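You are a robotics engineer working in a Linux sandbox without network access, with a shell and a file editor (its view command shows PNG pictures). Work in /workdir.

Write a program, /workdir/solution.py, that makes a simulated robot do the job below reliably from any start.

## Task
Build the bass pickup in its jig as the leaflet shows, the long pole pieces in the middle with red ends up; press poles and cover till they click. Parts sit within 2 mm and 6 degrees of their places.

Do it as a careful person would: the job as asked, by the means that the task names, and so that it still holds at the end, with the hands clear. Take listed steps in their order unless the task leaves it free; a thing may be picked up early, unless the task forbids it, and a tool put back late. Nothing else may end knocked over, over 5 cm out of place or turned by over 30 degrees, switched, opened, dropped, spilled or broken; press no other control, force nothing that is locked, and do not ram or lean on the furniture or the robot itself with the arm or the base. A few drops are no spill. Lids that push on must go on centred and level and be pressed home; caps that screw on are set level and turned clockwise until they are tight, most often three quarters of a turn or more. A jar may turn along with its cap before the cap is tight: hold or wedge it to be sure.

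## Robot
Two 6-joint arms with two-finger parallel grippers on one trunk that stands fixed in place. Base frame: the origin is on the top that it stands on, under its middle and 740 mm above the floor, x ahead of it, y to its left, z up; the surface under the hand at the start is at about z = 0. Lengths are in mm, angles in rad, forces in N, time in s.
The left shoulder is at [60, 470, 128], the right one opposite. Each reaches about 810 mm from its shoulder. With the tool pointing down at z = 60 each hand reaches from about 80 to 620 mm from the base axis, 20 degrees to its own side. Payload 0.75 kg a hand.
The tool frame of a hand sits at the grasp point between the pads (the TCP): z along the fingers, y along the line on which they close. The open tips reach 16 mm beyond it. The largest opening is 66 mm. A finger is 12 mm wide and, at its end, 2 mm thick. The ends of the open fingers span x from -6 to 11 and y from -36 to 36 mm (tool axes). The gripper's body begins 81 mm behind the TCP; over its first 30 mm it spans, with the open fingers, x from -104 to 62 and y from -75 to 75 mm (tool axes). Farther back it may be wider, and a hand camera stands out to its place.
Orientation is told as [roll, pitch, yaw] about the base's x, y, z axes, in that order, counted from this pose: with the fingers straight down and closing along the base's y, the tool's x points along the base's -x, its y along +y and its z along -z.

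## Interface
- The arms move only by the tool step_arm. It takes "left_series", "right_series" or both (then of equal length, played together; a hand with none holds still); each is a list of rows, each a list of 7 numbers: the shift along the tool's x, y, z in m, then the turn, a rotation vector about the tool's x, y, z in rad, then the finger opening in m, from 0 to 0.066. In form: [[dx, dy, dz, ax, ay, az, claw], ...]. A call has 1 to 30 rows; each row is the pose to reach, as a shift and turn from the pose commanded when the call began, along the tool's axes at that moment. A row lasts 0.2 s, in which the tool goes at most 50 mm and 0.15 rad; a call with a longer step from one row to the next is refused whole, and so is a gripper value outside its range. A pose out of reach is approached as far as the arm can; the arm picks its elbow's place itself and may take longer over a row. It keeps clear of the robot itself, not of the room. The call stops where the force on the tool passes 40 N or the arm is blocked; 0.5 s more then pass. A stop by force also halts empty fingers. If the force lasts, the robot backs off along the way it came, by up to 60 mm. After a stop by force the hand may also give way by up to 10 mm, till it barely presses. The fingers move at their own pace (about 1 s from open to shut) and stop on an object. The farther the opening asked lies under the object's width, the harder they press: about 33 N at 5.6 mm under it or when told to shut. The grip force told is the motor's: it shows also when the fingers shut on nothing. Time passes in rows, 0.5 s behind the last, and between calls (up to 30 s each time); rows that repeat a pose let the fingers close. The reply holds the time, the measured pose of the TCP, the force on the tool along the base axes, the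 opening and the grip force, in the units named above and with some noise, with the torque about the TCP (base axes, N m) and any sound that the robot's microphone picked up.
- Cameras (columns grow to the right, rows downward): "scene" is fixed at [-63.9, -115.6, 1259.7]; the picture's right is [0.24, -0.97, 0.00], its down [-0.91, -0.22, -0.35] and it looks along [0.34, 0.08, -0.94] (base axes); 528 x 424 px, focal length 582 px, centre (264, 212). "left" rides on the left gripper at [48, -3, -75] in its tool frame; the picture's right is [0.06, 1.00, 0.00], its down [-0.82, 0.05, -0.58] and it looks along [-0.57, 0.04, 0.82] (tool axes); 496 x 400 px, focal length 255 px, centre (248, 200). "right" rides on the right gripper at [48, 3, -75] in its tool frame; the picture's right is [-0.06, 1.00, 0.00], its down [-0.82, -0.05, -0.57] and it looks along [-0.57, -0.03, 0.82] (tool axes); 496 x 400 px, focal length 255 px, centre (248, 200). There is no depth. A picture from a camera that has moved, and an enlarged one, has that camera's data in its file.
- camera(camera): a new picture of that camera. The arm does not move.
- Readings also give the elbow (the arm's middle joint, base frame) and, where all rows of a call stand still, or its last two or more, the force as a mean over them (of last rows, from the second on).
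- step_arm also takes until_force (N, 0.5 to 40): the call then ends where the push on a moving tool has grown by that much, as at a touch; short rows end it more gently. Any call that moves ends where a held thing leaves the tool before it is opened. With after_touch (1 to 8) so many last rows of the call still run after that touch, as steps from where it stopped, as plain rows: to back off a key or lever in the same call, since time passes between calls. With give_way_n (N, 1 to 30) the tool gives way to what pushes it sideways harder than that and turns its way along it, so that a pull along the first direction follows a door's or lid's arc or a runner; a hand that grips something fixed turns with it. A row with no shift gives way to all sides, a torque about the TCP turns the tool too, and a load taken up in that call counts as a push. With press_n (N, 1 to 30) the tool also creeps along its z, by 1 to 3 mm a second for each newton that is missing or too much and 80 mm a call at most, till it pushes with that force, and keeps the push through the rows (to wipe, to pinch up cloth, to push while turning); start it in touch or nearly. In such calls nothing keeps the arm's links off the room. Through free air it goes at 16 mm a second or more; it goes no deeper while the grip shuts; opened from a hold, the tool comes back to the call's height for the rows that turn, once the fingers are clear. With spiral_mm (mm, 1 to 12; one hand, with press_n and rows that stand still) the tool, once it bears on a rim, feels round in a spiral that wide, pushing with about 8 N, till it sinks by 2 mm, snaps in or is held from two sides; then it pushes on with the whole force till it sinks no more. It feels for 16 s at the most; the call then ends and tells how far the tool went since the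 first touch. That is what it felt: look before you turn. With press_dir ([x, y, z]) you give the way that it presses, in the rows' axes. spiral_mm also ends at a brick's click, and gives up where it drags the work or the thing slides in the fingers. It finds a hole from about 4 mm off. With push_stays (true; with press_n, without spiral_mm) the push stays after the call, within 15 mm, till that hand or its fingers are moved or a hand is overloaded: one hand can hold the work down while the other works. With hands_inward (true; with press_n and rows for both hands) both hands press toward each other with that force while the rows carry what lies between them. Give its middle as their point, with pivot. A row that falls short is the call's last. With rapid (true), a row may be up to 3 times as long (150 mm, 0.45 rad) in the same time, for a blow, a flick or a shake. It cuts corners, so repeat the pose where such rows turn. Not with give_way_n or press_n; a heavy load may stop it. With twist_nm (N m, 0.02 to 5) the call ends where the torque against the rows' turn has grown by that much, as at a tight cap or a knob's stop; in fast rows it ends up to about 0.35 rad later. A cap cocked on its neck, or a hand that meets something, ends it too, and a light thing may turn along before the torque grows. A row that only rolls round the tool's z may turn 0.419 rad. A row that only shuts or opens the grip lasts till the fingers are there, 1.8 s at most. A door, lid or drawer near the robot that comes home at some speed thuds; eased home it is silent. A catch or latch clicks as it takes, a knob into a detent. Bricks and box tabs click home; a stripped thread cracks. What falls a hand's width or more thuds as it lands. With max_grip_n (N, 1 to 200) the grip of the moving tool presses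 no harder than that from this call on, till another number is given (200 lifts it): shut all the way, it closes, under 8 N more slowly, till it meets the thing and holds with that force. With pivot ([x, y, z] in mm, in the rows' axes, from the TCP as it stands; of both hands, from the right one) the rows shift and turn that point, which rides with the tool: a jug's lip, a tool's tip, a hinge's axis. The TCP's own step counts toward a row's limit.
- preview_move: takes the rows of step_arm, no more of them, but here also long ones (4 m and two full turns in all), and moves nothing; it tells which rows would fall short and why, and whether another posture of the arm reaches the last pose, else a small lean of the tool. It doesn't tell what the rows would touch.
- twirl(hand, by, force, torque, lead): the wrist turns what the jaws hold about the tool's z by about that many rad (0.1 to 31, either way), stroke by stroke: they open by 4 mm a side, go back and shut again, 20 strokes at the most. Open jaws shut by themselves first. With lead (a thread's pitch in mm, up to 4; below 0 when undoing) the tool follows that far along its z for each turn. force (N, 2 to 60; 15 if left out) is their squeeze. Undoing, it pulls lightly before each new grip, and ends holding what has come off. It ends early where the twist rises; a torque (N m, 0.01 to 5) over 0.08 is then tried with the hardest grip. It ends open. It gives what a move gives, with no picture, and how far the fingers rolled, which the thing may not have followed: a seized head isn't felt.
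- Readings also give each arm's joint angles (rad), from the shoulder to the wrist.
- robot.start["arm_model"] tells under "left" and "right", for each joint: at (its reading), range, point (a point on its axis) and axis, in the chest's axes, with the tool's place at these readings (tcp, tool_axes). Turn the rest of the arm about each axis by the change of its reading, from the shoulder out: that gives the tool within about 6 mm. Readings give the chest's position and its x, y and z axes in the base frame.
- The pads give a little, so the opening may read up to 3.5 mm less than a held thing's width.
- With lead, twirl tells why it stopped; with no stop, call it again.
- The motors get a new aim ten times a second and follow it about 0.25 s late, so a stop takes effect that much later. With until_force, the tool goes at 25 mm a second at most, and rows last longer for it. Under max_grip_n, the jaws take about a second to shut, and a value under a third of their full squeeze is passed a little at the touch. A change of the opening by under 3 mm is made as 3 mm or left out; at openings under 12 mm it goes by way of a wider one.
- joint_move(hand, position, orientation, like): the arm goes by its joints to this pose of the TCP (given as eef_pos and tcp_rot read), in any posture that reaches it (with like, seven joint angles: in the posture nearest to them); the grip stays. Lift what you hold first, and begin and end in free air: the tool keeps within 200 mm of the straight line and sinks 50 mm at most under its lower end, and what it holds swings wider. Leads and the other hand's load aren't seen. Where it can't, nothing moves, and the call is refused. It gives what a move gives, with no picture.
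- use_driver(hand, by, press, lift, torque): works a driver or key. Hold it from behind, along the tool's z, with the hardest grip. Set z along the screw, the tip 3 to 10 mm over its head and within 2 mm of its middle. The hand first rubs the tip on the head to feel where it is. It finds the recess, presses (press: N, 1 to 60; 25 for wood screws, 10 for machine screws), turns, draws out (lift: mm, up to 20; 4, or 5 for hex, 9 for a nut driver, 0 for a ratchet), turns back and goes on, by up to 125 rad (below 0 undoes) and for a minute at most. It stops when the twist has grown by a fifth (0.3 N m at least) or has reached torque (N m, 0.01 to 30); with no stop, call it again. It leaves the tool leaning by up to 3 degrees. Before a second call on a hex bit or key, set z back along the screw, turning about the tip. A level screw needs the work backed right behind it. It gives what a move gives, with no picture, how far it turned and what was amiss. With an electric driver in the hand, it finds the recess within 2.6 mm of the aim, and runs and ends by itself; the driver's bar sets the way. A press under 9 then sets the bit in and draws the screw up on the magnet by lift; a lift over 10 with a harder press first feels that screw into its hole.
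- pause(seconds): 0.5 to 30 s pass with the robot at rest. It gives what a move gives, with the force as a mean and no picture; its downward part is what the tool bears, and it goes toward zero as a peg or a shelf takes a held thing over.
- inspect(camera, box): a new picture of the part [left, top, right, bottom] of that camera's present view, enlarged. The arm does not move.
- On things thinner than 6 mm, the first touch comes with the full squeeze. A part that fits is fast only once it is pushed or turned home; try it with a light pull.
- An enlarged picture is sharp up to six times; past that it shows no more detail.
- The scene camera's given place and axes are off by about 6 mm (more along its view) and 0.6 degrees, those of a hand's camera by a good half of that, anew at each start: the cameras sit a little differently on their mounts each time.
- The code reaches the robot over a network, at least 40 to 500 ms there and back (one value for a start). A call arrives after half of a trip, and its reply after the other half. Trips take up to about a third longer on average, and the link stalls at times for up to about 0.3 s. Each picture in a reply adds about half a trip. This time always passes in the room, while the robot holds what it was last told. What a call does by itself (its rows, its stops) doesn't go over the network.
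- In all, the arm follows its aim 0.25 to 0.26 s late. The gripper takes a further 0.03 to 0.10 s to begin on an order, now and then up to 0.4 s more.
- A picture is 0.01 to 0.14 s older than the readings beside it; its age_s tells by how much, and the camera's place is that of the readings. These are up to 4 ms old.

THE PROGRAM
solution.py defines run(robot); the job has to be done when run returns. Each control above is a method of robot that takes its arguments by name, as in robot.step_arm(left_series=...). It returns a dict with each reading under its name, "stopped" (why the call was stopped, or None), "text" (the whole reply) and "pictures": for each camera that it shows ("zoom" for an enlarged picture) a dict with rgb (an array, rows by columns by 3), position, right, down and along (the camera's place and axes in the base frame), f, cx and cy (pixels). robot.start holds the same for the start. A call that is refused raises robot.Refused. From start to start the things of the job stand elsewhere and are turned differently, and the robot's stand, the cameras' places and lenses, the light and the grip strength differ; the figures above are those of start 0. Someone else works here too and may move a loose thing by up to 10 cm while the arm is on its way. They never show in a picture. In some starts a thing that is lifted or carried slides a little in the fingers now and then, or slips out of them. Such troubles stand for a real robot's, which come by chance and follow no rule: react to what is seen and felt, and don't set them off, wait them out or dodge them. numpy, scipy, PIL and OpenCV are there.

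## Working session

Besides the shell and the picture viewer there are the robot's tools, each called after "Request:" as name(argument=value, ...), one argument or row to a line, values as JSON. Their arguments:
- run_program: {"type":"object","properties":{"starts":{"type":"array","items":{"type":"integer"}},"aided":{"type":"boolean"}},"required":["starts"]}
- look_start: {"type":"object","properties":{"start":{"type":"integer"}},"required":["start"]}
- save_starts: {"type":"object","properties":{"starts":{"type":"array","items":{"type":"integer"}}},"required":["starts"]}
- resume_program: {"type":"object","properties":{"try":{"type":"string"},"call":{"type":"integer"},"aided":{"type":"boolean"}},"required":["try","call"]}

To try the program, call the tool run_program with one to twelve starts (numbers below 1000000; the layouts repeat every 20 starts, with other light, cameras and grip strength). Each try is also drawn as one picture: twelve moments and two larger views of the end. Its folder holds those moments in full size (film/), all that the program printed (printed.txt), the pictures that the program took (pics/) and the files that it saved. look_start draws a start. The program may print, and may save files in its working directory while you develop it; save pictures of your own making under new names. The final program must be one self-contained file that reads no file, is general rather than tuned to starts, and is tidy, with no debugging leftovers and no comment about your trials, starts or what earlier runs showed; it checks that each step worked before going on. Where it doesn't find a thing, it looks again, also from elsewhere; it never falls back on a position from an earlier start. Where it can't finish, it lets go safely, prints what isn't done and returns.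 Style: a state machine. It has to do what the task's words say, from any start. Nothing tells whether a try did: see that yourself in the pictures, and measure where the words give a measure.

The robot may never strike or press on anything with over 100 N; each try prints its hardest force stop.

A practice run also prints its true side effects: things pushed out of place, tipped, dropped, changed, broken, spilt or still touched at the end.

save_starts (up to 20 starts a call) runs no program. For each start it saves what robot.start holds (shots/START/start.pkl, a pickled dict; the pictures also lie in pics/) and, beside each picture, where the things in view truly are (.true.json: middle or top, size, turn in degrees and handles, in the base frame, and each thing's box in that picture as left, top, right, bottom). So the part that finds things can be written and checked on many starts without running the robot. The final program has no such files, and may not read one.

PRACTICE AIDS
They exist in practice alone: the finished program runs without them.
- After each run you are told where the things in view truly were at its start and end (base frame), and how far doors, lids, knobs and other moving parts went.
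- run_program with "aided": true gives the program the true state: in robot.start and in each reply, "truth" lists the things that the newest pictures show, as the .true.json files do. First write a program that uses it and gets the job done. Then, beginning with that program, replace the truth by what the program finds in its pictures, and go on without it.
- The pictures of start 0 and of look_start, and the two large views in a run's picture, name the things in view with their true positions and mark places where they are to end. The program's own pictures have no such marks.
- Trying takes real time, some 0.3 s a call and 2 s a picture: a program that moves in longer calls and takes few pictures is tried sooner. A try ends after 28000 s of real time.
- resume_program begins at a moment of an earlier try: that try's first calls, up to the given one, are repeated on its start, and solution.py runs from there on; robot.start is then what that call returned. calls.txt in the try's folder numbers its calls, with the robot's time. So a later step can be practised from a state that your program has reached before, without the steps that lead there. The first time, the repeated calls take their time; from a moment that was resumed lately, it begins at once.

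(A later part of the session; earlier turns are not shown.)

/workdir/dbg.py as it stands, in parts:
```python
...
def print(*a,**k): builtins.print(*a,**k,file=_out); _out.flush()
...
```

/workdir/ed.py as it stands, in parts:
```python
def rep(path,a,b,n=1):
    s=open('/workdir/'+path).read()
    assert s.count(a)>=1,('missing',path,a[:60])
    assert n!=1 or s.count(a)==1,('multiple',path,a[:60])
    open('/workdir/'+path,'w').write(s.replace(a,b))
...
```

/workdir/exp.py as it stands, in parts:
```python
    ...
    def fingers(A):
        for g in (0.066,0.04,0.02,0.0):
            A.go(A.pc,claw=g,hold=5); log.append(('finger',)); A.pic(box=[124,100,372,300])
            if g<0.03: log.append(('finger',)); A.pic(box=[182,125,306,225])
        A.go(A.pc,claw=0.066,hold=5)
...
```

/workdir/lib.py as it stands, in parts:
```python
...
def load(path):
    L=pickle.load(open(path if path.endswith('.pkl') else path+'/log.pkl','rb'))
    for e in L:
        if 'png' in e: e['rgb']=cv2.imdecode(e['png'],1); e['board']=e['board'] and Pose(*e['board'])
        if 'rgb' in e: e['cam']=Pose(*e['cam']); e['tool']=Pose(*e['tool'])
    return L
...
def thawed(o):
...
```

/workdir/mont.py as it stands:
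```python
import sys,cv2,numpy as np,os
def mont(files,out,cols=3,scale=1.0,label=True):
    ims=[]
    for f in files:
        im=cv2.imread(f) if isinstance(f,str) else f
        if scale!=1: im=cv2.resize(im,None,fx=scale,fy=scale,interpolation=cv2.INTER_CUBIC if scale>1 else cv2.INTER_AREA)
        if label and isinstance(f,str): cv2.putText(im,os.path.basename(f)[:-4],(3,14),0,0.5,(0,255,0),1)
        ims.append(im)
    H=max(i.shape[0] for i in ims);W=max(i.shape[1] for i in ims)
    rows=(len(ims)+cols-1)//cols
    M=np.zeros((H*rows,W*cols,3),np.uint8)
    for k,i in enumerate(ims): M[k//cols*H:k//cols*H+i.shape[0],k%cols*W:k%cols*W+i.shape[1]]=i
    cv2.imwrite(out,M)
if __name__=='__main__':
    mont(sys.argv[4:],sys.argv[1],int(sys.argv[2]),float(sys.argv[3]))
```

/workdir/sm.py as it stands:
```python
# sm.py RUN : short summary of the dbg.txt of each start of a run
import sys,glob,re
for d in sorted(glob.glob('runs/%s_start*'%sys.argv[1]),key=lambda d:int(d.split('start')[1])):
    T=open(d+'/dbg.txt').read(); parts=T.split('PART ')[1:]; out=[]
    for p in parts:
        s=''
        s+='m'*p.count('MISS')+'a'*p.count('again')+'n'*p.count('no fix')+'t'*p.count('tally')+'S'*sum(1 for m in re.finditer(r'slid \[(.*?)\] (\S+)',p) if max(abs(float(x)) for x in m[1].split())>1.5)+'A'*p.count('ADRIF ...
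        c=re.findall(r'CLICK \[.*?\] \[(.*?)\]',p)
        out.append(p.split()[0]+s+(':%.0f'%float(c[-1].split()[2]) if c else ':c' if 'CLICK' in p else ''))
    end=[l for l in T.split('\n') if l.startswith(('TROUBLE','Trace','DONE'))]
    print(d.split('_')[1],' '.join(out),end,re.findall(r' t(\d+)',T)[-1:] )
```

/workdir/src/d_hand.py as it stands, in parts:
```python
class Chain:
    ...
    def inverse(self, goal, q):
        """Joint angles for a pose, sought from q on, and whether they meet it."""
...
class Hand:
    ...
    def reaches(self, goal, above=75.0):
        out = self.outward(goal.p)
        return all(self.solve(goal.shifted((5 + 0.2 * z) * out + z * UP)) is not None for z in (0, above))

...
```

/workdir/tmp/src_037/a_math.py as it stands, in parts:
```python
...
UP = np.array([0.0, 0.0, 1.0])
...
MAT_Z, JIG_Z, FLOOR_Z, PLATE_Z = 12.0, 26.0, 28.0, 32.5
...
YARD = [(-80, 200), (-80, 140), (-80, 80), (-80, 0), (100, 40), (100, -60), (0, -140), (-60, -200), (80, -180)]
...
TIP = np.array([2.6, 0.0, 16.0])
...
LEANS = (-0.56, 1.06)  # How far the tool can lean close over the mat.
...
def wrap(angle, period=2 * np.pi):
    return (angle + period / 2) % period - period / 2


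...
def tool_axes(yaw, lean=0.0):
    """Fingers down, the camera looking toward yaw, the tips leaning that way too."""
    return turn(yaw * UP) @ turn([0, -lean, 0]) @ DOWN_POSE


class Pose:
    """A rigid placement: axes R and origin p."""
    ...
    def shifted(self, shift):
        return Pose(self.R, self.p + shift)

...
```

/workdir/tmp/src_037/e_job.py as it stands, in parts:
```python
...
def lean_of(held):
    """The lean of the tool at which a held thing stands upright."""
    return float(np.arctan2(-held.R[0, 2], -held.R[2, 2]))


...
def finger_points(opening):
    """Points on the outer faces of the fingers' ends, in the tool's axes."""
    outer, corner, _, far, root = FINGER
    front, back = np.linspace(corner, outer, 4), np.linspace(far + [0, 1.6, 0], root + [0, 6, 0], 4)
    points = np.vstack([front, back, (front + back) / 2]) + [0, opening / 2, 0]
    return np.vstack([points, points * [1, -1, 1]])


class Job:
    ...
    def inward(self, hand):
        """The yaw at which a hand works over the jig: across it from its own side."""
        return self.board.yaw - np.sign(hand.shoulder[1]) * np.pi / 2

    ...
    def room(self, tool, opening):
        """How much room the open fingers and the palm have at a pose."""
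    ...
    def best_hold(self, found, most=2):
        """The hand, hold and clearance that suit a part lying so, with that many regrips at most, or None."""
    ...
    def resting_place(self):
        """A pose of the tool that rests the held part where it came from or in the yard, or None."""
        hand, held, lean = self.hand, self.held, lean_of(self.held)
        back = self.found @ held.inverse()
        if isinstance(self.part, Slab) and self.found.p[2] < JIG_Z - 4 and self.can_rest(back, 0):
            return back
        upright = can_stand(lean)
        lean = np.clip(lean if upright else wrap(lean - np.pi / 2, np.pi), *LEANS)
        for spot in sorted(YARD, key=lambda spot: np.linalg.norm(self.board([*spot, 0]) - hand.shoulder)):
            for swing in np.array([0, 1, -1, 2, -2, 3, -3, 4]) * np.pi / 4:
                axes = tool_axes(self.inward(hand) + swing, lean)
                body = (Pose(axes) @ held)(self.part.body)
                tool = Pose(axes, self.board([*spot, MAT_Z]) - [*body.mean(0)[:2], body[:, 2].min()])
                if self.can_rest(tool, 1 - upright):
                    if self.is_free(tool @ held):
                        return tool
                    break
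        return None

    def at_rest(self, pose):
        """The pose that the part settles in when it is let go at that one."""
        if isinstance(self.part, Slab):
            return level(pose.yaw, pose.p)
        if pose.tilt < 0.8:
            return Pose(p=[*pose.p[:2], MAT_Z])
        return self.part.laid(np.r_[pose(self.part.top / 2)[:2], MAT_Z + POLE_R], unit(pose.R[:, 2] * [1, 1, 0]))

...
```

Request:
run_program(
  starts=[100,101,102,103,105,107,108,109,110,114,117,118],
)

```text
start 100: the program ran to its end; ended at 1120 s after 1072 calls; force stops 0; side effects: none; picture: runs/037_start100/film.png
truly, at the start (base frame, mm): pickup coil middle [393.0, -140.0, 18.0], turned -3.0 degrees; pickup coil middle [486.0, -223.0, 18.0], turned -98.0 degrees; short pole piece middle [380.0, 165.0, 23.0], turned -90.0 degrees; long pole piece middle [425.0, 165.0, 25.0], turned -90.0 degrees; long pole piece middle [335.0, 165.0, 25.0], turned -90.0 degrees; short pole piece middle [380.0, 81.0, 23.0], turned -90.0 degrees; short pole piece middle [425.0, 81.0, 23.0], turned -90.0 degrees; long pole piece middle [380.0, 123.0, 25.0], turned -90.0 degrees; long pole piece middle [425.0, 123.0, 25.0], turned -90.0 degrees; short pole piece middle [335.0, 123.0, 23.0], turned -90.0 degrees; pickup cover middle [211.0, -132.0, 18.0], turned -89.0 degrees; pickup baseplate middle [345.0, -50.0, 29.0], turned -90.0 degrees; pickup project board middle [365.0, -50.0, 16.0], turned -90.0 degrees; pickup leaflet middle [636.0, -56.0, 133.0], turned -88.0 degrees; tour t-shirt middle [364.0, 436.0, 35.0], its own corners (two of the hem, then the upper outer ends) [[388.0, 376.0, 1.0], [341.0, 427.0, 1.0], [375.0, 542.0, 1.0], [403.0, 460.0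, 1.0]], the middle of its top edge [386.0, 452.0, 77.0], 17% lying open
truly, at the end (base frame, mm): pickup coil middle [358.0, -49.0, 39.0], turned 90.0 degrees; pickup coil middle [333.0, -50.0, 39.0], turned -90.0 degrees; short pole piece middle [358.0, -78.0, 39.0], turned -90.0 degrees; long pole piece middle [333.0, -40.0, 41.0], turned -90.0 degrees; long pole piece middle [358.0, -40.0, 41.0], turned -90.0 degrees; short pole piece middle [358.0, -21.0, 39.0], turned -90.0 degrees; short pole piece middle [333.0, -21.0, 39.0], turned -90.0 degrees; long pole piece middle [358.0, -59.0, 41.0], turned -101.0 degrees; long pole piece middle [333.0, -59.0, 41.0], turned -89.0 degrees; short pole piece middle [333.0, -78.0, 39.0], turned -91.0 degrees; pickup cover middle [345.0, -50.0, 38.0], turned -90.0 degrees; tour t-shirt middle [364.0, 436.0, 35.0], its own corners (two of the hem, then the upper outer ends) [[388.0, 376.0, 1.0], [341.0, 427.0, 1.0], [375.0, 542.0, 1.0], [403.0, 460.0, 1.0]], the middle of its top edge [386.0, 452.0, 77.0], 17% lying open; orange patch plug middle [292.0, -489.0, 7.0], turned 172.0 degrees; red patch plug middle [253.0, -489.0, 7.0], turned 8.0 degrees; orange patch plug middle [328.0, -489.0, 7.0], turned 11.0 degrees; pickup baseplate middle [345.0, -50.0, 29.0], turned -90.0 degrees

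start 101: the program ran to its end; ended at 1079 s after 1068 calls; force stops 0; side effects: none; picture: runs/037_start101/film.png
truly, at the start (base frame, mm): pickup coil middle [455.0, 8.0, 18.0], turned -61.0 degrees; pickup coil middle [449.0, -99.0, 18.0], turned -15.0 degrees; short pole piece middle [380.0, 165.0, 23.0], turned -90.0 degrees; long pole piece middle [425.0, 165.0, 25.0], turned -90.0 degrees; long pole piece middle [335.0, 165.0, 25.0], turned -90.0 degrees; short pole piece middle [380.0, 81.0, 23.0], turned -90.0 degrees; short pole piece middle [425.0, 81.0, 23.0], turned -90.0 degrees; long pole piece middle [380.0, 123.0, 25.0], turned -90.0 degrees; long pole piece middle [425.0, 123.0, 25.0], turned -90.0 degrees; short pole piece middle [335.0, 123.0, 23.0], turned -90.0 degrees; pickup cover middle [226.0, -181.0, 22.0], turned -127.0 degrees; pickup baseplate middle [345.0, -50.0, 29.0], turned -90.0 degrees; pickup project board middle [365.0, -50.0, 16.0], turned -90.0 degrees; tour t-shirt middle [364.0, 436.0, 35.0], its own corners (two of the hem, then the upper outer ends) [[388.0, 376.0, 1.0], [341.0, 427.0, 1.0], [375.0, 542.0, 1.0], [403.0, 460.0, 1.0]], the middle of its top edge [386.0, 452.0, 77.0], 17% lying open; pickup leaflet middle [627.0, -70.0, 133.0], turned -90.0 degrees
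truly, at the end (base frame, mm): pickup coil middle [332.0, -49.0, 39.0], turned -90.0 degrees; pickup coil middle [357.0, -49.0, 39.0], turned 90.0 degrees; short pole piece middle [357.0, -78.0, 39.0], turned -92.0 degrees; long pole piece middle [332.0, -40.0, 41.0], turned -90.0 degrees; long pole piece middle [357.0, -40.0, 41.0], turned -90.0 degrees; short pole piece middle [357.0, -21.0, 39.0], turned -90.0 degrees; short pole piece middle [332.0, -21.0, 39.0], turned -89.0 degrees; long pole piece middle [357.0, -59.0, 41.0], turned -89.0 degrees; long pole piece middle [332.0, -59.0, 41.0], turned -87.0 degrees; short pole piece middle [332.0, -78.0, 39.0], turned -89.0 degrees; pickup cover middle [345.0, -49.0, 38.0], turned -89.0 degrees; tour t-shirt middle [364.0, 436.0, 35.0], its own corners (two of the hem, then the upper outer ends) [[388.0, 376.0, 1.0], [341.0, 427.0, 1.0], [375.0, 542.0, 1.0], [403.0, 460.0, 1.0]], the middle of its top edge [386.0, 452.0, 77.0], 17% lying open; orange patch plug middle [292.0, -489.0, 7.0], turned 172.0 degrees; orange patch plug middle [328.0, -489.0, 7.0], turned 11.0 degrees; red patch plug middle [253.0, -489.0, 7.0], turned 8.0 degrees; red patch plug middle [217.0, -489.0, 7.0], turned 155.0 degrees

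start 102: the program ran to its end; ended at 870 s after 1045 calls; force stops 0; side effects: none; picture: runs/037_start102/film.png
truly, at the start (base frame, mm): pickup coil middle [426.0, -265.0, 18.0], turned 57.0 degrees; pickup coil middle [522.0, -209.0, 6.0], turned 91.0 degrees; short pole piece middle [380.0, 165.0, 23.0], turned -90.0 degrees; long pole piece middle [425.0, 165.0, 25.0], turned -90.0 degrees; long pole piece middle [335.0, 165.0, 25.0], turned -90.0 degrees; short pole piece middle [380.0, 81.0, 23.0], turned -90.0 degrees; short pole piece middle [425.0, 81.0, 23.0], turned -90.0 degrees; long pole piece middle [380.0, 123.0, 25.0], turned -90.0 degrees; long pole piece middle [425.0, 123.0, 25.0], turned -90.0 degrees; short pole piece middle [335.0, 123.0, 23.0], turned -90.0 degrees; pickup cover middle [227.0, -237.0, 22.0], turned 59.0 degrees; pickup baseplate middle [345.0, -50.0, 29.0], turned -90.0 degrees; pickup project board middle [365.0, -50.0, 16.0], turned -90.0 degrees; tour t-shirt middle [364.0, 436.0, 35.0], its own corners (two of the hem, then the upper outer ends) [[388.0, 376.0, 1.0], [341.0, 427.0, 1.0], [375.0, 542.0, 1.0], [403.0, 460.0, 1.0]], the middle of its top edge [386.0, 452.0, 77.0], 17% lying open; pickup leaflet middle [640.0, -35.0, 133.0], turned -90.0 degrees
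truly, at the end (base frame, mm): pickup coil middle [333.0, -50.0, 39.0], turned 90.0 degrees; pickup coil middle [357.0, -50.0, 39.0], turned 90.0 degrees; short pole piece middle [357.0, -78.0, 39.0], turned -90.0 degrees; long pole piece middle [332.0, -40.0, 41.0], turned -91.0 degrees; long pole piece middle [357.0, -40.0, 41.0], turned -94.0 degrees; short pole piece middle [358.0, -21.0, 39.0], turned -91.0 degrees; short pole piece middle [333.0, -21.0, 39.0], turned -91.0 degrees; long pole piece middle [357.0, -59.0, 41.0], turned -90.0 degrees; long pole piece middle [332.0, -59.0, 41.0], turned -90.0 degrees; short pole piece middle [332.0, -78.0, 39.0], turned -92.0 degrees; pickup cover middle [345.0, -50.0, 38.0], turned 89.0 degrees; tour t-shirt middle [364.0, 436.0, 35.0], its own corners (two of the hem, then the upper outer ends) [[388.0, 376.0, 1.0], [341.0, 427.0, 1.0], [375.0, 542.0, 1.0], [403.0, 460.0, 1.0]], the middle of its top edge [386.0, 452.0, 77.0], 17% lying open; orange patch plug middle [292.0, -489.0, 7.0], turned 172.0 degrees; orange patch plug middle [328.0, -489.0, 7.0], turned 11.0 degrees; pickup baseplate middle [345.0, -50.0, 29.0], turned -90.0 degrees; orange patch lead middle [310.0, -600.0, 3.0]

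start 103: the program ran to its end; ended at 959 s after 1110 calls; force stops 0; side effects: none; picture: runs/037_start103/film.png
truly, at the start (base frame, mm): pickup coil middle [424.0, -179.0, 18.0], turned -120.0 degrees; pickup coil middle [429.0, -33.0, 18.0], turned 65.0 degrees; short pole piece middle [380.0, 165.0, 23.0], turned -90.0 degrees; long pole piece middle [425.0, 165.0, 25.0], turned -90.0 degrees; long pole piece middle [335.0, 165.0, 25.0], turned -90.0 degrees; short pole piece middle [380.0, 81.0, 23.0], turned -90.0 degrees; short pole piece middle [425.0, 81.0, 23.0], turned -90.0 degrees; long pole piece middle [380.0, 123.0, 25.0], turned -90.0 degrees; long pole piece middle [425.0, 123.0, 25.0], turned -90.0 degrees; short pole piece middle [335.0, 123.0, 23.0], turned -90.0 degrees; pickup cover middle [214.0, -196.0, 20.0], turned -143.0 degrees; pickup baseplate middle [345.0, -50.0, 29.0], turned -90.0 degrees; pickup project board middle [365.0, -50.0, 16.0], turned -90.0 degrees; tour t-shirt middle [364.0, 436.0, 35.0], its own corners (two of the hem, then the upper outer ends) [[388.0, 376.0, 1.0], [341.0, 427.0, 1.0], [375.0, 542.0, 1.0], [403.0, 461.0, 1.0]], the middle of its top edge [386.0, 452.0, 77.0], 17% lying open; pickup leaflet middle [625.0, -38.0, 133.0], turned -88.0 degrees
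truly, at the end (base frame, mm): pickup coil middle [332.0, -50.0, 39.0], turned -90.0 degrees; pickup coil middle [357.0, -49.0, 39.0], turned 90.0 degrees; short pole piece middle [357.0, -78.0, 39.0], turned -87.0 degrees; long pole piece middle [332.0, -40.0, 41.0], turned -89.0 degrees; long pole piece middle [357.0, -40.0, 41.0], turned -104.0 degrees; short pole piece middle [357.0, -21.0, 39.0], turned -90.0 degrees; short pole piece middle [332.0, -21.0, 39.0], turned -91.0 degrees; long pole piece middle [357.0, -59.0, 41.0], turned -89.0 degrees; long pole piece middle [332.0, -59.0, 41.0], turned -89.0 degrees; short pole piece middle [332.0, -78.0, 39.0], turned -87.0 degrees; pickup cover middle [345.0, -50.0, 38.0], turned -90.0 degrees; tour t-shirt middle [364.0, 436.0, 35.0], its own corners (two of the hem, then the upper outer ends) [[388.0, 376.0, 1.0], [341.0, 427.0, 1.0], [375.0, 542.0, 1.0], [403.0, 461.0, 1.0]], the middle of its top edge [386.0, 452.0, 77.0], 17% lying open; orange patch plug middle [292.0, -489.0, 7.0], turned 172.0 degrees; orange patch plug middle [328.0, -489.0, 7.0], turned 11.0 degrees; red patch plug middle [253.0, -489.0, 7.0], turned 8.0 degrees; red patch plug middle [217.0, -489.0, 7.0], turned 155.0 degrees

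start 105: the program ran to its end; ended at 894 s after 1105 calls; force stops 0; side effects: none; picture: runs/037_start105/film.png
truly, at the start (base frame, mm): pickup coil middle [452.0, 27.0, 18.0], turned 11.0 degrees; pickup coil middle [468.0, -190.0, 18.0], turned 105.0 degrees; short pole piece middle [380.0, 215.0, 23.0], turned -90.0 degrees; long pole piece middle [425.0, 215.0, 25.0], turned -90.0 degrees; long pole piece middle [335.0, 215.0, 25.0], turned -90.0 degrees; short pole piece middle [380.0, 131.0, 23.0], turned -90.0 degrees; short pole piece middle [425.0, 131.0, 23.0], turned -90.0 degrees; long pole piece middle [380.0, 173.0, 25.0], turned -90.0 degrees; long pole piece middle [425.0, 173.0, 25.0], turned -90.0 degrees; short pole piece middle [335.0, 173.0, 23.0], turned -90.0 degrees; pickup cover middle [205.0, -116.0, 18.0], turned 111.0 degrees; pickup baseplate middle [345.0, 0.0, 29.0], turned -90.0 degrees; pickup project board middle [365.0, 0.0, 16.0], turned -90.0 degrees; pickup leaflet middle [636.0, -20.0, 133.0], turned -90.0 degrees; tour t-shirt middle [364.0, 486.0, 35.0], its own corners (two of the hem, then the upper outer ends) [[388.0, 426.0, 1.0], [341.0, 477.0, 1.0], [375.0, 592.0, 1.0], [403.0, 510.0, 1.0]], the middle of its top edge [386.0, 502.0, 77.0], 17% lying open; orange patch plug middle [328.0, -439.0, 7.0], turned 11.0 degrees
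truly, at the end (base frame, mm): pickup coil middle [332.0, 0.0, 39.0], turned -91.0 degrees; pickup coil middle [357.0, 0.0, 39.0], turned 89.0 degrees; short pole piece middle [357.0, -28.0, 39.0], turned -91.0 degrees; long pole piece middle [332.0, 10.0, 41.0], turned -91.0 degrees; long pole piece middle [357.0, 10.0, 41.0], turned -89.0 degrees; short pole piece middle [357.0, 29.0, 39.0], turned -91.0 degrees; short pole piece middle [332.0, 29.0, 39.0], turned -90.0 degrees; long pole piece middle [357.0, -9.0, 41.0], turned -90.0 degrees; long pole piece middle [332.0, -9.0, 41.0], turned -90.0 degrees; short pole piece middle [332.0, -28.0, 39.0], turned -87.0 degrees; pickup cover middle [345.0, 0.0, 38.0], turned 89.0 degrees; orange patch plug middle [292.0, -439.0, 7.0], turned 172.0 degrees; red patch plug middle [253.0, -439.0, 7.0], turned 8.0 degrees; orange patch plug middle [328.0, -439.0, 7.0], turned 11.0 degrees; tour t-shirt middle [364.0, 486.0, 35.0], its own corners (two of the hem, then the upper outer ends) [[388.0, 426.0, 1.0], [341.0, 477.0, 1.0], [375.0, 592.0, 1.0], [403.0, 510.0, 1.0]], the middle of its top edge [386.0, 502.0, 77.0], 17% lying open; red patch plug middle [217.0, -439.0, 7.0], turned 155.0 degrees

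start 107: the program ran to its end; ended at 884 s after 1095 calls; force stops 0; side effects: none; picture: runs/037_start107/film.png
truly, at the start (base frame, mm): pickup coil middle [481.0, 10.0, 18.0], turned -11.0 degrees; pickup coil middle [378.0, -215.0, 18.0], turned -95.0 degrees; short pole piece middle [380.0, 165.0, 23.0], turned -90.0 degrees; long pole piece middle [425.0, 165.0, 25.0], turned -90.0 degrees; long pole piece middle [335.0, 165.0, 25.0], turned -90.0 degrees; short pole piece middle [380.0, 81.0, 23.0], turned -90.0 degrees; short pole piece middle [425.0, 81.0, 23.0], turned -90.0 degrees; long pole piece middle [380.0, 123.0, 25.0], turned -90.0 degrees; long pole piece middle [425.0, 123.0, 25.0], turned -90.0 degrees; short pole piece middle [335.0, 123.0, 23.0], turned -90.0 degrees; pickup cover middle [258.0, -202.0, 22.0], turned 108.0 degrees; pickup baseplate middle [345.0, -50.0, 29.0], turned -90.0 degrees; pickup project board middle [365.0, -50.0, 16.0], turned -90.0 degrees; pickup leaflet middle [635.0, -50.0, 133.0], turned -90.0 degrees; tour t-shirt middle [364.0, 436.0, 35.0], its own corners (two of the hem, then the upper outer ends) [[388.0, 376.0, 1.0], [341.0, 427.0, 1.0], [375.0, 542.0, 1.0], [403.0, 460.0, 1.0]], the middle of its top edge [386.0, 452.0, 77.0], 17% lying open
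truly, at the end (base frame, mm): pickup coil middle [333.0, -50.0, 39.0], turned -89.0 degrees; pickup coil middle [358.0, -49.0, 39.0], turned -89.0 degrees; short pole piece middle [358.0, -78.0, 39.0], turned -90.0 degrees; long pole piece middle [333.0, -40.0, 41.0], turned -89.0 degrees; long pole piece middle [358.0, -40.0, 41.0], turned -90.0 degrees; short pole piece middle [358.0, -21.0, 39.0], turned -84.0 degrees; short pole piece middle [333.0, -21.0, 39.0], turned -88.0 degrees; long pole piece middle [358.0, -59.0, 41.0], turned -90.0 degrees; long pole piece middle [333.0, -59.0, 41.0], turned -90.0 degrees; short pole piece middle [333.0, -78.0, 39.0], turned -90.0 degrees; pickup cover middle [345.0, -49.0, 38.0], turned 90.0 degrees; tour t-shirt middle [364.0, 436.0, 35.0], its own corners (two of the hem, then the upper outer ends) [[388.0, 376.0, 1.0], [341.0, 427.0, 1.0], [375.0, 542.0, 1.0], [403.0, 460.0, 1.0]], the middle of its top edge [386.0, 452.0, 77.0], 17% lying open; orange patch plug middle [292.0, -489.0, 7.0], turned 172.0 degrees; red patch plug middle [253.0, -489.0, 7.0], turned 8.0 degrees; orange patch plug middle [328.0, -489.0, 7.0], turned 11.0 degrees; pickup baseplate middle [345.0, -49.0, 29.0], turned -90.0 degrees

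start 108: the program ran to its end; ended at 1285 s after 1050 calls; force stops 0; side effects: none; picture: runs/037_start108/film.png
truly, at the start (base frame, mm): pickup coil middle [330.0, -308.0, 18.0], turned -49.0 degrees; pickup coil middle [430.0, -168.0, 18.0], turned 143.0 degrees; short pole piece middle [330.0, 115.0, 23.0], turned -90.0 degrees; long pole piece middle [375.0, 115.0, 25.0], turned -90.0 degrees; long pole piece middle [285.0, 115.0, 25.0], turned -90.0 degrees; short pole piece middle [330.0, 31.0, 23.0], turned -90.0 degrees; short pole piece middle [375.0, 31.0, 23.0], turned -90.0 degrees; long pole piece middle [330.0, 73.0, 25.0], turned -90.0 degrees; long pole piece middle [375.0, 73.0, 25.0], turned -90.0 degrees; short pole piece middle [285.0, 73.0, 23.0], turned -90.0 degrees; pickup cover middle [197.0, -210.0, 22.0], turned 44.0 degrees; pickup baseplate middle [295.0, -100.0, 29.0], turned -90.0 degrees; pickup project board middle [315.0, -100.0, 16.0], turned -90.0 degrees; pickup leaflet middle [591.0, -99.0, 133.0], turned -90.0 degrees; tour t-shirt middle [314.0, 386.0, 35.0], its own corners (two of the hem, then the upper outer ends) [[338.0, 326.0, 1.0], [291.0, 377.0, 1.0], [325.0, 492.0, 1.0], [353.0, 410.0, 1.0]], the middle of its top edge [336.0, 402.0, 77.0], 17% lying open
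truly, at the end (base frame, mm): pickup coil middle [283.0, -99.0, 39.0], turned 90.0 degrees; pickup coil middle [307.0, -99.0, 39.0], turned 90.0 degrees; short pole piece middle [308.0, -128.0, 39.0], turned -90.0 degrees; long pole piece middle [282.0, -90.0, 41.0], turned -89.0 degrees; long pole piece middle [307.0, -90.0, 41.0], turned -89.0 degrees; short pole piece middle [307.0, -71.0, 39.0], turned -89.0 degrees; short pole piece middle [282.0, -71.0, 39.0], turned -90.0 degrees; long pole piece middle [307.0, -109.0, 41.0], turned -89.0 degrees; long pole piece middle [282.0, -109.0, 41.0], turned -89.0 degrees; short pole piece middle [283.0, -128.0, 39.0], turned -89.0 degrees; pickup cover middle [295.0, -100.0, 38.0], turned 90.0 degrees; tour t-shirt middle [314.0, 386.0, 35.0], its own corners (two of the hem, then the upper outer ends) [[338.0, 326.0, 1.0], [291.0, 377.0, 1.0], [325.0, 492.0, 1.0], [353.0, 410.0, 1.0]], the middle of its top edge [336.0, 402.0, 77.0], 17% lying open; pickup baseplate middle [295.0, -100.0, 29.0], turned -90.0 degrees; orange patch plug middle [278.0, -539.0, 7.0], turned 11.0 degrees; orange patch plug middle [242.0, -539.0, 7.0], turned 172.0 degrees; pickup project board middle [315.0, -100.0, 16.0], turned -90.0 degrees

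start 109: the program ran to its end; ended at 1324 s after 1088 calls; force stops 0; side effects: none; picture: runs/037_start109/film.png
truly, at the start (base frame, mm): pickup coil middle [401.0, -192.0, 18.0], turned 20.0 degrees; pickup coil middle [477.0, 5.0, 18.0], turned -169.0 degrees; short pole piece middle [380.0, 165.0, 23.0], turned -90.0 degrees; long pole piece middle [425.0, 165.0, 25.0], turned -90.0 degrees; long pole piece middle [335.0, 165.0, 25.0], turned -90.0 degrees; short pole piece middle [380.0, 81.0, 23.0], turned -90.0 degrees; short pole piece middle [425.0, 81.0, 23.0], turned -90.0 degrees; long pole piece middle [380.0, 123.0, 25.0], turned -90.0 degrees; long pole piece middle [425.0, 123.0, 25.0], turned -90.0 degrees; short pole piece middle [335.0, 123.0, 23.0], turned -90.0 degrees; pickup cover middle [266.0, -284.0, 22.0], turned 180.0 degrees; pickup baseplate middle [345.0, -50.0, 29.0], turned -90.0 degrees; pickup project board middle [365.0, -50.0, 16.0], turned -90.0 degrees; pickup leaflet middle [637.0, -37.0, 133.0], turned -89.0 degrees; tour t-shirt middle [364.0, 436.0, 35.0], its own corners (two of the hem, then the upper outer ends) [[388.0, 376.0, 1.0], [341.0, 427.0, 1.0], [375.0, 542.0, 1.0], [403.0, 460.0, 1.0]], the middle of its top edge [386.0, 452.0, 77.0], 17% lying open
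truly, at the end (base frame, mm): pickup coil middle [357.0, -50.0, 39.0], turned 90.0 degrees; pickup coil middle [332.0, -50.0, 39.0], turned -90.0 degrees; short pole piece middle [357.0, -79.0, 39.0], turned -89.0 degrees; long pole piece middle [332.0, -41.0, 41.0], turned -89.0 degrees; long pole piece middle [357.0, -41.0, 41.0], turned -88.0 degrees; short pole piece middle [357.0, -22.0, 39.0], turned -90.0 degrees; short pole piece middle [332.0, -22.0, 39.0], turned -89.0 degrees; long pole piece middle [357.0, -60.0, 41.0], turned -85.0 degrees; long pole piece middle [332.0, -60.0, 41.0], turned -90.0 degrees; short pole piece middle [332.0, -79.0, 39.0], turned -91.0 degrees; pickup cover middle [344.0, -50.0, 38.0], turned -89.0 degrees; tour t-shirt middle [364.0, 436.0, 35.0], its own corners (two of the hem, then the upper outer ends) [[388.0, 376.0, 1.0], [341.0, 427.0, 1.0], [375.0, 542.0, 1.0], [403.0, 460.0, 1.0]], the middle of its top edge [386.0, 452.0, 77.0], 17% lying open; red patch plug middle [253.0, -489.0, 7.0], turned 8.0 degrees; orange patch plug middle [292.0, -489.0, 7.0], turned 172.0 degrees; orange patch plug middle [328.0, -489.0, 7.0], turned 11.0 degrees; pickup baseplate middle [344.0, -50.0, 29.0], turned -90.0 degrees

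start 110: the program ran to its end; ended at 989 s after 1061 calls; force stops 0; side effects: none; picture: runs/037_start110/film.png
truly, at the start (base frame, mm): pickup coil middle [487.0, -133.0, 18.0], turned 127.0 degrees; pickup coil middle [468.0, 90.0, 18.0], turned 100.0 degrees; short pole piece middle [380.0, 165.0, 23.0], turned -90.0 degrees; long pole piece middle [425.0, 165.0, 25.0], turned -90.0 degrees; long pole piece middle [335.0, 165.0, 25.0], turned -90.0 degrees; short pole piece middle [380.0, 81.0, 23.0], turned -90.0 degrees; short pole piece middle [425.0, 81.0, 23.0], turned -90.0 degrees; long pole piece middle [380.0, 123.0, 25.0], turned -90.0 degrees; long pole piece middle [425.0, 123.0, 25.0], turned -90.0 degrees; short pole piece middle [335.0, 123.0, 23.0], turned -90.0 degrees; pickup cover middle [228.0, -174.0, 22.0], turned -169.0 degrees; pickup baseplate middle [345.0, -50.0, 29.0], turned -90.0 degrees; pickup project board middle [365.0, -50.0, 16.0], turned -90.0 degrees; pickup leaflet middle [635.0, -50.0, 133.0], turned -90.0 degrees; tour t-shirt middle [364.0, 436.0, 35.0], its own corners (two of the hem, then the upper outer ends) [[388.0, 376.0, 1.0], [341.0, 427.0, 1.0], [375.0, 542.0, 1.0], [403.0, 460.0, 1.0]], the middle of its top edge [386.0, 452.0, 77.0], 17% lying open; orange patch plug middle [328.0, -489.0, 7.0], turned 11.0 degrees
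truly, at the end (base frame, mm): pickup coil middle [358.0, -50.0, 39.0], turned 90.0 degrees; pickup coil middle [333.0, -49.0, 39.0], turned 91.0 degrees; short pole piece middle [358.0, -78.0, 39.0], turned -90.0 degrees; long pole piece middle [333.0, -40.0, 41.0], turned -89.0 degrees; long pole piece middle [358.0, -40.0, 41.0], turned -90.0 degrees; short pole piece middle [358.0, -21.0, 39.0], turned -90.0 degrees; short pole piece middle [333.0, -21.0, 39.0], turned -89.0 degrees; long pole piece middle [358.0, -59.0, 41.0], turned -90.0 degrees; long pole piece middle [333.0, -59.0, 41.0], turned -90.0 degrees; short pole piece middle [333.0, -78.0, 39.0], turned -87.0 degrees; pickup cover middle [345.0, -50.0, 38.0], turned -90.0 degrees; tour t-shirt middle [364.0, 436.0, 35.0], its own corners (two of the hem, then the upper outer ends) [[388.0, 376.0, 1.0], [341.0, 427.0, 1.0], [375.0, 542.0, 1.0], [403.0, 460.0, 1.0]], the middle of its top edge [386.0, 452.0, 77.0], 17% lying open; orange patch plug middle [292.0, -489.0, 7.0], turned 172.0 degrees; orange patch plug middle [328.0, -489.0, 7.0], turned 11.0 degrees; red patch plug middle [253.0, -489.0, 7.0], turned 8.0 degrees; red patch plug middle [217.0, -489.0, 7.0], turned 155.0 degrees

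start 114: the program ran to its end; ended at 1007 s after 1082 calls; force stops 0; side effects: none; picture: runs/037_start114/film.png
truly, at the start (base frame, mm): pickup coil middle [483.0, 96.0, 18.0], turned 126.0 degrees; pickup coil middle [489.0, -98.0, 18.0], turned -48.0 degrees; short pole piece middle [380.0, 165.0, 23.0], turned -90.0 degrees; long pole piece middle [425.0, 165.0, 25.0], turned -90.0 degrees; long pole piece middle [335.0, 165.0, 25.0], turned -90.0 degrees; short pole piece middle [380.0, 81.0, 23.0], turned -90.0 degrees; short pole piece middle [425.0, 81.0, 23.0], turned -90.0 degrees; long pole piece middle [380.0, 123.0, 25.0], turned -90.0 degrees; long pole piece middle [425.0, 123.0, 25.0], turned -90.0 degrees; short pole piece middle [335.0, 123.0, 23.0], turned -90.0 degrees; pickup cover middle [261.0, -304.0, 22.0], turned -102.0 degrees; pickup baseplate middle [345.0, -50.0, 29.0], turned -90.0 degrees; pickup project board middle [365.0, -50.0, 16.0], turned -90.0 degrees; pickup leaflet middle [635.0, -50.0, 133.0], turned -90.0 degrees; tour t-shirt middle [364.0, 436.0, 35.0], its own corners (two of the hem, then the upper outer ends) [[388.0, 376.0, 1.0], [341.0, 427.0, 1.0], [375.0, 542.0, 1.0], [403.0, 460.0, 1.0]], the middle of its top edge [386.0, 452.0, 77.0], 17% lying open; orange patch plug middle [328.0, -489.0, 7.0], turned 11.0 degrees
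truly, at the end (base frame, mm): pickup coil middle [332.0, -50.0, 39.0], turned 90.0 degrees; pickup coil middle [357.0, -50.0, 39.0], turned -89.0 degrees; short pole piece middle [357.0, -78.0, 39.0], turned -77.0 degrees; long pole piece middle [332.0, -41.0, 41.0], turned -89.0 degrees; long pole piece middle [357.0, -40.0, 41.0], turned -89.0 degrees; short pole piece middle [357.0, -21.0, 39.0], turned -90.0 degrees; short pole piece middle [332.0, -22.0, 39.0], turned -89.0 degrees; long pole piece middle [357.0, -59.0, 41.0], turned -89.0 degrees; long pole piece middle [332.0, -60.0, 41.0], turned -89.0 degrees; short pole piece middle [332.0, -79.0, 39.0], turned -90.0 degrees; pickup cover middle [344.0, -50.0, 38.0], turned -90.0 degrees; tour t-shirt middle [364.0, 436.0, 35.0], its own corners (two of the hem, then the upper outer ends) [[388.0, 376.0, 1.0], [341.0, 427.0, 1.0], [375.0, 542.0, 1.0], [403.0, 460.0, 1.0]], the middle of its top edge [386.0, 452.0, 77.0], 17% lying open; orange patch plug middle [292.0, -489.0, 7.0], turned 172.0 degrees; orange patch plug middle [328.0, -489.0, 7.0], turned 11.0 degrees; red patch plug middle [253.0, -489.0, 7.0], turned 8.0 degrees; red patch plug middle [217.0, -489.0, 7.0], turned 155.0 degrees

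start 117: the program ran to its end; ended at 349 s after 381 calls; force stops 0; side effects: none; picture: runs/037_start117/film.png
truly, at the start (base frame, mm): pickup coil middle [471.0, -142.0, 18.0], turned -133.0 degrees; pickup coil middle [448.0, -261.0, 18.0], turned 12.0 degrees; short pole piece middle [380.0, 165.0, 23.0], turned -90.0 degrees; long pole piece middle [425.0, 165.0, 25.0], turned -90.0 degrees; long pole piece middle [335.0, 165.0, 25.0], turned -90.0 degrees; short pole piece middle [380.0, 81.0, 23.0], turned -90.0 degrees; short pole piece middle [425.0, 81.0, 23.0], turned -90.0 degrees; long pole piece middle [380.0, 123.0, 25.0], turned -90.0 degrees; long pole piece middle [459.0, 93.0, 17.0], turned -18.0 degrees; short pole piece middle [335.0, 123.0, 23.0], turned -90.0 degrees; pickup cover middle [205.0, -245.0, 17.0], turned 88.0 degrees; pickup baseplate middle [345.0, -50.0, 29.0], turned -90.0 degrees; pickup project board middle [365.0, -50.0, 16.0], turned -90.0 degrees; pickup leaflet middle [641.0, -78.0, 133.0], turned -89.0 degrees; orange patch plug middle [292.0, -489.0, 7.0], turned 172.0 degrees; orange patch plug middle [328.0, -489.0, 7.0], turned 11.0 degrees
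truly, at the end (base frame, mm): pickup coil middle [471.0, -142.0, 18.0], turned -133.0 degrees; pickup coil middle [448.0, -261.0, 18.0], turned 12.0 degrees; short pole piece middle [379.0, 165.0, 23.0], turned -90.0 degrees; long pole piece middle [356.0, -40.0, 41.0], turned -90.0 degrees; long pole piece middle [331.0, -59.0, 41.0], turned -89.0 degrees; short pole piece middle [379.0, 81.0, 23.0], turned -90.0 degrees; short pole piece middle [424.0, 81.0, 23.0], turned -90.0 degrees; long pole piece middle [356.0, -59.0, 41.0], turned -88.0 degrees; long pole piece middle [264.0, 50.0, 17.0], turned 0.0 degrees; short pole piece middle [334.0, 123.0, 23.0], turned -90.0 degrees; pickup cover middle [204.0, -245.0, 17.0], turned 88.0 degrees; orange patch plug middle [292.0, -489.0, 7.0], turned 172.0 degrees; red patch plug middle [253.0, -489.0, 7.0], turned 8.0 degrees; orange patch plug middle [328.0, -489.0, 7.0], turned 11.0 degrees; red patch plug middle [217.0, -489.0, 7.0], turned 155.0 degrees; pickup baseplate middle [344.0, -49.0, 29.0], turned -90.0 degrees

start 118: the program ran to its end; ended at 1193 s after 1116 calls; force stops 0; side effects: none; picture: runs/037_start118/film.png
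truly, at the start (base frame, mm): pickup coil middle [432.0, -126.0, 18.0], turned -110.0 degrees; pickup coil middle [358.0, -309.0, 18.0], turned -153.0 degrees; short pole piece middle [330.0, 115.0, 23.0], turned -90.0 degrees; long pole piece middle [375.0, 115.0, 25.0], turned -90.0 degrees; long pole piece middle [285.0, 115.0, 25.0], turned -90.0 degrees; short pole piece middle [330.0, 31.0, 23.0], turned -90.0 degrees; short pole piece middle [375.0, 31.0, 23.0], turned -90.0 degrees; long pole piece middle [330.0, 73.0, 25.0], turned -90.0 degrees; long pole piece middle [375.0, 73.0, 25.0], turned -90.0 degrees; short pole piece middle [285.0, 73.0, 23.0], turned -90.0 degrees; pickup cover middle [235.0, -367.0, 20.0], turned -88.0 degrees; pickup baseplate middle [295.0, -100.0, 29.0], turned -90.0 degrees; pickup project board middle [315.0, -100.0, 16.0], turned -90.0 degrees; pickup leaflet middle [588.0, -174.0, 133.0], turned -91.0 degrees; tour t-shirt middle [314.0, 386.0, 35.0], its own corners (two of the hem, then the upper outer ends) [[338.0, 326.0, 1.0], [291.0, 377.0, 1.0], [325.0, 492.0, 1.0], [353.0, 410.0, 1.0]], the middle of its top edge [336.0, 402.0, 77.0], 17% lying open
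truly, at the end (base frame, mm): pickup coil middle [307.0, -99.0, 39.0], turned -90.0 degrees; pickup coil middle [281.0, -99.0, 39.0], turned -90.0 degrees; short pole piece middle [307.0, -128.0, 39.0], turned -90.0 degrees; long pole piece middle [282.0, -90.0, 41.0], turned -89.0 degrees; long pole piece middle [307.0, -90.0, 41.0], turned -88.0 degrees; short pole piece middle [307.0, -71.0, 39.0], turned -90.0 degrees; short pole piece middle [282.0, -71.0, 39.0], turned -91.0 degrees; long pole piece middle [307.0, -109.0, 41.0], turned -86.0 degrees; long pole piece middle [282.0, -109.0, 41.0], turned -83.0 degrees; short pole piece middle [282.0, -128.0, 39.0], turned -76.0 degrees; pickup cover middle [294.0, -99.0, 38.0], turned -91.0 degrees; tour t-shirt middle [314.0, 386.0, 35.0], its own corners (two of the hem, then the upper outer ends) [[338.0, 326.0, 1.0], [291.0, 377.0, 1.0], [325.0, 492.0, 1.0], [353.0, 410.0, 1.0]], the middle of its top edge [336.0, 402.0, 77.0], 17% lying open; pickup baseplate middle [294.0, -99.0, 29.0], turned -90.0 degrees; orange patch plug middle [278.0, -539.0, 7.0], turned 11.0 degrees; orange patch plug middle [242.0, -539.0, 7.0], turned 172.0 degrees; pickup project board middle [314.0, -100.0, 16.0], turned -90.0 degrees
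```

```bash
cd /workdir && python3 sm.py 037; sed -n '/PART 3/,$p' runs/037_start117/dbg.txt | cut -c1-200 | head -70
```

```text
start100 0:13 1:11 2:8 3:17 4t:4 5:5 6:17 7:4 8 9an 10:27 ['DONE #166 t1115'] ['1115']
start101 0:6 1:12 2:4 3:8 4at:15 5:8 6:7 7:7 8 9S 10S:29 ['DONE #164 t1074'] ['1074']
start102 0:11 1:16 2:7 3:6 4:9 5ttt:12 6:13 7:9 8 9 10:18 ['DONE #163 t865'] ['865']
start103 0:7 1:6 2:7 3:11 4:12 5:7 6:5 7:14 8ttAL 9 10:17 ['DONE #171 t954'] ['954']
start105 0:9 1:8 2:9 3:7 4:12 5mS:16 6:10 7:9 8ttttt 9 10:31 ['DONE #170 t889'] ['889']
start107 0:10 1:13 2:8 3:12 4ttt:10 5t:11 6mS:9 7:10 8 9 10:13 ['DONE #166 t880'] ['880']
start108 0m:11 1:8 2:9 3:11 4:20 5:8 6:4 7:11 8 9 10:20 ['DONE #171 t1278'] ['1278']
start109 0:6 1:5 2:8 3:13 4:13 5mS:6 6:6 7:9 8 9a 10:14 ['DONE #167 t1317'] ['1317']
start110 0:7 1:8 2:9 3:2 4t:11 5t:14 6:6 7:7 8 9nttttttttttttt 10n:20 ['DONE #163 t984'] ['984']
start114 0Q:8 1:10 2t:9 3:14 4:10 5:11 6:6 7:17 8A 9ntttttttttt 10:17 ['DONE #172 t1002'] ['1002']
start117 0Q:11 1:12 2:8 3 ["TROUBLE there is no room to set the long pole down ['set_down'] #62 t314"] ['323']
start118 0:8 1:8 2a:5 3a:13 4a:11 5a:16 6:8 7:6 8S 9 10:26 ['DONE #177 t1187'] ['1187']
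PART 3 long pole #57 t281
 hold left lean 2.07 [-1.08  0.   13.  ] 4.5 at [118.02 155.87  16.74] tilt 90.0 #59 t284
 fix left [-3.35 -2.37 -1.47] #60 t294
-1.6/5 0.8/5  grasp [1.1 0.5 0. ] -0.8 #61 t294
  slid [ 0.5  -0.04 -0.92] 1.2 #62 t314
TROUBLE there is no room to set the long pole down ['set_down'] #62 t314
-0.8/5 0.2/4 2.3/4 3.1/5  rest -3.1 [ 0.6 -0.8  5. ] #63 t323
```

```bash
cd /workdir && for s in 17 37; do grep -E "PART 3|hold|SETDOWN|rest " runs/034_start$s/dbg.txt | sed -n '/PART 3/,+6p' | cut -c1-160; done; cat > t32.py <<'P'
from lib import *
import sys
def job_of(run,name,k=0):
    S=pickle.load(open('runs/%s/states.pkl'%run,'rb')); s=[x for x in S if x[0]==name][k]; job=thawed(s[3])
    job.hand=getattr(job,job.hand[8:]); return job
if __name__=='__main__':
    job=job_of('037_start117','set_down'); hand=job.hand; held=job.held
    print(lean_of(held),held.inverse()(TIP),hand.lean,job.right.lean)
    lean=np.clip(wrap(lean_of(held)-np.pi/2,np.pi),*LEANS); print('lean',lean)
    for spot in YARD[:4]:
        for swing in np.array([0,1,-1,2,-2,3,-3,4])*np.pi/4:
            axes=tool_axes(job.inward(hand)+swing,lean); body=(Pose(axes)@held)(job.part.body)
            tool=Pose(axes,job.board([*spot,MAT_Z])-[*body.mean(0)[:2],body[:,2].min()])
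            r=job.at_rest(tool@held); b=job.best_hold(r,1)
            print(spot,round(swing,2),'room %.1f'%job.room(tool.shifted(1.5*UP),job.part.width+8),hand.reaches(tool),'tilt %.2f'%(tool@held).tilt,b and (b[0].side,round(lean_of(b[1].inverse()),2)))
P
python3 t32.py
```

```text
PART 3 long pole #54 t285
 hold left lean 2.07 [-1.08  0.   13.  ] 4.5 at [117.7  155.41  16.74] tilt 90.0 #67 t318
 SETDOWN [-79.99 204.29  29.45] lean 2.11 #71 t357
-2.0/6 -1.0/7 -0.9/11  rest 0.9 [ 3.5  2.  10.8] #72 t367
 hold left lean 1.03 [-0.93  0.   13.  ] 8.0 at [-79.33 212.43  17.46] tilt 90.0 #72 t367
 SETDOWN [-80.01 189.71  31.7 ] lean 1.10 #76 t417
-2.5/5 -0.4/4 0.6/4 1.4/4 1.6/8 2.0/9  rest -2.0 [ 0.5 -1.2  8.7] #77 t426
PART 3 long pole #54 t371
 hold left lean -1.82 [-2.13  0.   13.  ] 2.0 at [117.91 156.13  16.74] tilt 90.0 #56 t376
 SETDOWN [-80.06 193.94  29.64] lean -1.79 #60 t425
-2.1/5 -1.4/5 -0.2/5 0.3/10  rest -0.3 [ 2.8 -3.8  9.6] #61 t436
 hold left lean 1.03 [-0.93 -0.   13.  ] 8.0 at [-79.96 186.59  16.27] tilt 90.0 #61 t436
 SETDOWN [-80.11 212.48  36.29] lean 1.04 #65 t503
-2.0/6 -0.6/5 0.8/6 0.8/8 0.8/10  rest -0.8 [-0.9  0.5 10.1] #66 t516
2.0918632996139492 [-2.68  0.01 13.23] 0.48000000000000015 0.3
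lean 0.5210669728190527
(-80, 200) 0.0 room 1.4 True tilt 1.57 ('left', 1.03)
(-80, 200) 0.79 room 1.4 True tilt 1.57 ('left', 1.03)
(-80, 200) -0.79 room 1.4 True tilt 1.57 ('left', 1.03)
(-80, 200) 1.57 room 1.4 True tilt 1.57 ('left', 1.03)
(-80, 200) -1.57 room 1.4 True tilt 1.57 ('left', 1.03)
(-80, 200) 2.36 room 1.4 True tilt 1.57 ('left', 1.03)
(-80, 200) -2.36 room 1.4 False tilt 1.57 ('left', 1.03)
(-80, 200) 3.14 room 1.4 True tilt 1.57 ('left', 1.03)
(-80, 140) 0.0 room 1.4 True tilt 1.57 ('left', 1.03)
(-80, 140) 0.79 room 1.4 True tilt 1.57 ('left', 1.03)
(-80, 140) -0.79 room 1.4 True tilt 1.57 ('left', 1.03)
(-80, 140) 1.57 room 1.4 True tilt 1.57 ('left', 1.03)
(-80, 140) -1.57 room 1.4 True tilt 1.57 ('left', 1.03)
(-80, 140) 2.36 room 1.4 True tilt 1.57 ('left', 1.03)
(-80, 140) -2.36 room 1.4 True tilt 1.57 ('left', 1.03)
(-80, 140) 3.14 room 1.4 True tilt 1.57 ('left', 1.03)
(-80, 80) 0.0 room 1.4 True tilt 1.57 ('right', 1.03)
(-80, 80) 0.79 room 1.4 True tilt 1.57 ('right', 1.03)
(-80, 80) -0.79 room 1.4 True tilt 1.57 ('left', 1.03)
(-80, 80) 1.57 room 1.4 True tilt 1.57 ('left', 1.03)
(-80, 80) -1.57 room 1.4 True tilt 1.57 ('right', 1.03)
(-80, 80) 2.36 room 1.4 True tilt 1.57 ('left', 1.03)
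(-80, 80) -2.36 room 1.4 False tilt 1.57 ('left', 1.03)
(-80, 80) 3.14 room 1.4 False tilt 1.57 ('left', 1.03)
(-80, 0) 0.0 room 1.4 True tilt 1.57 ('right', 1.03)
(-80, 0) 0.79 room 1.4 True tilt 1.57 ('right', 1.03)
(-80, 0) -0.79 room 1.4 True tilt 1.57 ('right', 1.03)
(-80, 0) 1.57 room 1.4 True tilt 1.57 ('right', 1.03)
(-80, 0) -1.57 room 1.4 False tilt 1.57 ('left', 1.03)
(-80, 0) 2.36 room 1.4 False tilt 1.57 ('left', 1.03)
(-80, 0) -2.36 room 1.4 False tilt 1.57 ('right', 1.03)
(-80, 0) 3.14 room 1.4 False tilt 1.57 ('left', 1.03)
```

```bash
cd /workdir && python3 - <<'P'
from ed import *
rep('src/e_job.py','''                body = (Pose(axes) @ held)(self.part.body)
                tool = Pose(axes, self.board([*spot, MAT_Z]) - [*body.mean(0)[:2], body[:, 2].min()])
''','''                body, fingers = held(self.part.body) @ axes.T, finger_points(self.part.width) @ axes.T
                lowest = min(body[:, 2].min(), fingers[:, 2].min())
                tool = Pose(axes, self.board([*spot, MAT_Z]) - [*body.mean(0)[:2], lowest])
''')
P
for s in 114 117; do sed -n '/PART 0/,/PART 1/p' runs/037_start$s/dbg.txt | cut -c1-260; done; grep -B3 -A3 ADRIFT runs/037_start114/dbg.txt | cut -c1-330
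```

```text
PART 0 long pole #12 t31
 hold left lean 0.46 [ 0.   0.  13.5] 8.0 at [ 35.06 173.04  12.06] tilt 0.1 #14 t33
-0.4/6  grasp [ 0.35 -0.05  0.  ] 0.4 #15 t45
 hover [-0.74 -0.39  0.  ] 21.5 askew 0.021 #18 t69
 aim [0.33 0.31] 2.4 askew 0.016 -1.7/0 -0.2/-0 -0.1/0 -0.1/-0 0.7/1 1.4/0 1.2/0 1.6/1 3.7/2 IN 3.7 [-0.46 -0.33] [  8.5 -12.6   1.5] #20 t73
  top (array([-0.63, -0.3 ,  0.57]), 1.2)
 placed [-0.36  0.15  0.74] tilt 0.1 #23 t95
-2.0/-0(-0.4,-0.2) -0.4/9(-1.8,-1.1) 0.4/5(-3.8,-0.3) silent [-3.81 -0.26] [-6.4  7.6  5.4] #24 t100
 placed [ 0.05 -0.09  0.86] tilt 0.1 #26 t109
-2.3/0(-0.1,-0.2) -0.7/11(0.2,-0.5)  [heard: snap left_series] 0.3/8(0.0,0.3) CLICK [0.02 0.33] [ 1.4 -0.9  7.6] #27 t115
 placed [-0.16  0.26  0.05] tilt 0.3 #29 t128
PART 1 long pole #29 t128
PART 0 long pole #12 t31
 hold left lean 0.48 [ 0.   0.  13.5] 8.0 at [ 35.03 173.    12.06] tilt 0.0 #14 t33
-0.7/6  grasp [-0.14  0.07  0.  ] 0.7 #15 t43
 hover [-0.29 -1.36  0.  ] 22.3 askew 0.019 #18 t66
 aim [-0.21 -0.02] 2.8 askew 0.013 -2.0/-1 -2.0/-1 0.1/2 0.0/1 -0.1/0 -0.3/0 1.7/1 3.0/1 IN 3.0 [ 0.28 -0.5 ] [ 10.1 -13.8   1.2] #20 t68
  top (array([ 0.11, -0.51,  1.3 ]), 1.2)
 placed [-0.18  0.62  1.08] tilt 0.2 #23 t89
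-1.6/-0(-1.5,-0.2) -0.5/8(-0.9,-0.8) -0.4/8(-1.7,-0.9) 0.3/7(-3.3,1.1) silent [-3.32  1.14] [-9.2 12.7  6.6] #24 t94
 placed [0.08 0.07 1.03] tilt 0.3 #26 t105
-1.6/0(-0.2,-0.6) 0.6/5(-0.9,-0.7) 0.8/4(-1.2,-0.6) 1.1/7(-2.4,-0.4) 1.5/9(-2.5,-0.0)  [heard: snap left_series] 2.1/11(-1.4,0.6) CLICK [-1.37  0.62] [-8.   8.6 10.8] #27 t110
 placed [-0.17  0.3  -0.17] tilt 0.3 #29 t125
PART 1 long pole #29 t125
PART 8 coil #137 t735
 fix right [ 4.17  3.01 -0.52] #138 t743
 hold right lean -0.00 [0.  0.  5.5] 5.0 at [144.36 -48.19   9.6 ] tilt 1.9 #139 t743
  ADRIFT None ['time: 748.6', 'right hand out of reach, approached as far as the arm can: row 17 (row 17: the arm is stretched; short by 6.0 mm and 0.07 rad)', "right joints allow a turn about the tool's z of: [4.538, -1.571]"] [ 1.21  6.11 -1.72] #139 t743
-2.7/-1 -1.6/-1 -0.1/-0  grasp [ 0.63 -0.15  0.  ] 0.1 #140 t753
 hover [-0.64 -0.27  0.  ] 22.4 askew 0.010 #143 t781
 aim [ 0.42 -0.02] 1.1 askew 0.007 0.4/3 1.6/3 1.9/4 2.1/4 3.4/4 3.7/3 4.2/5 6.0/5 8.3/3 9.1/4 11.0/4 11.3/5 13.4/4 IN 13.4 [-0.    0.01] [1.8 1.  4.5] #145 t794
```

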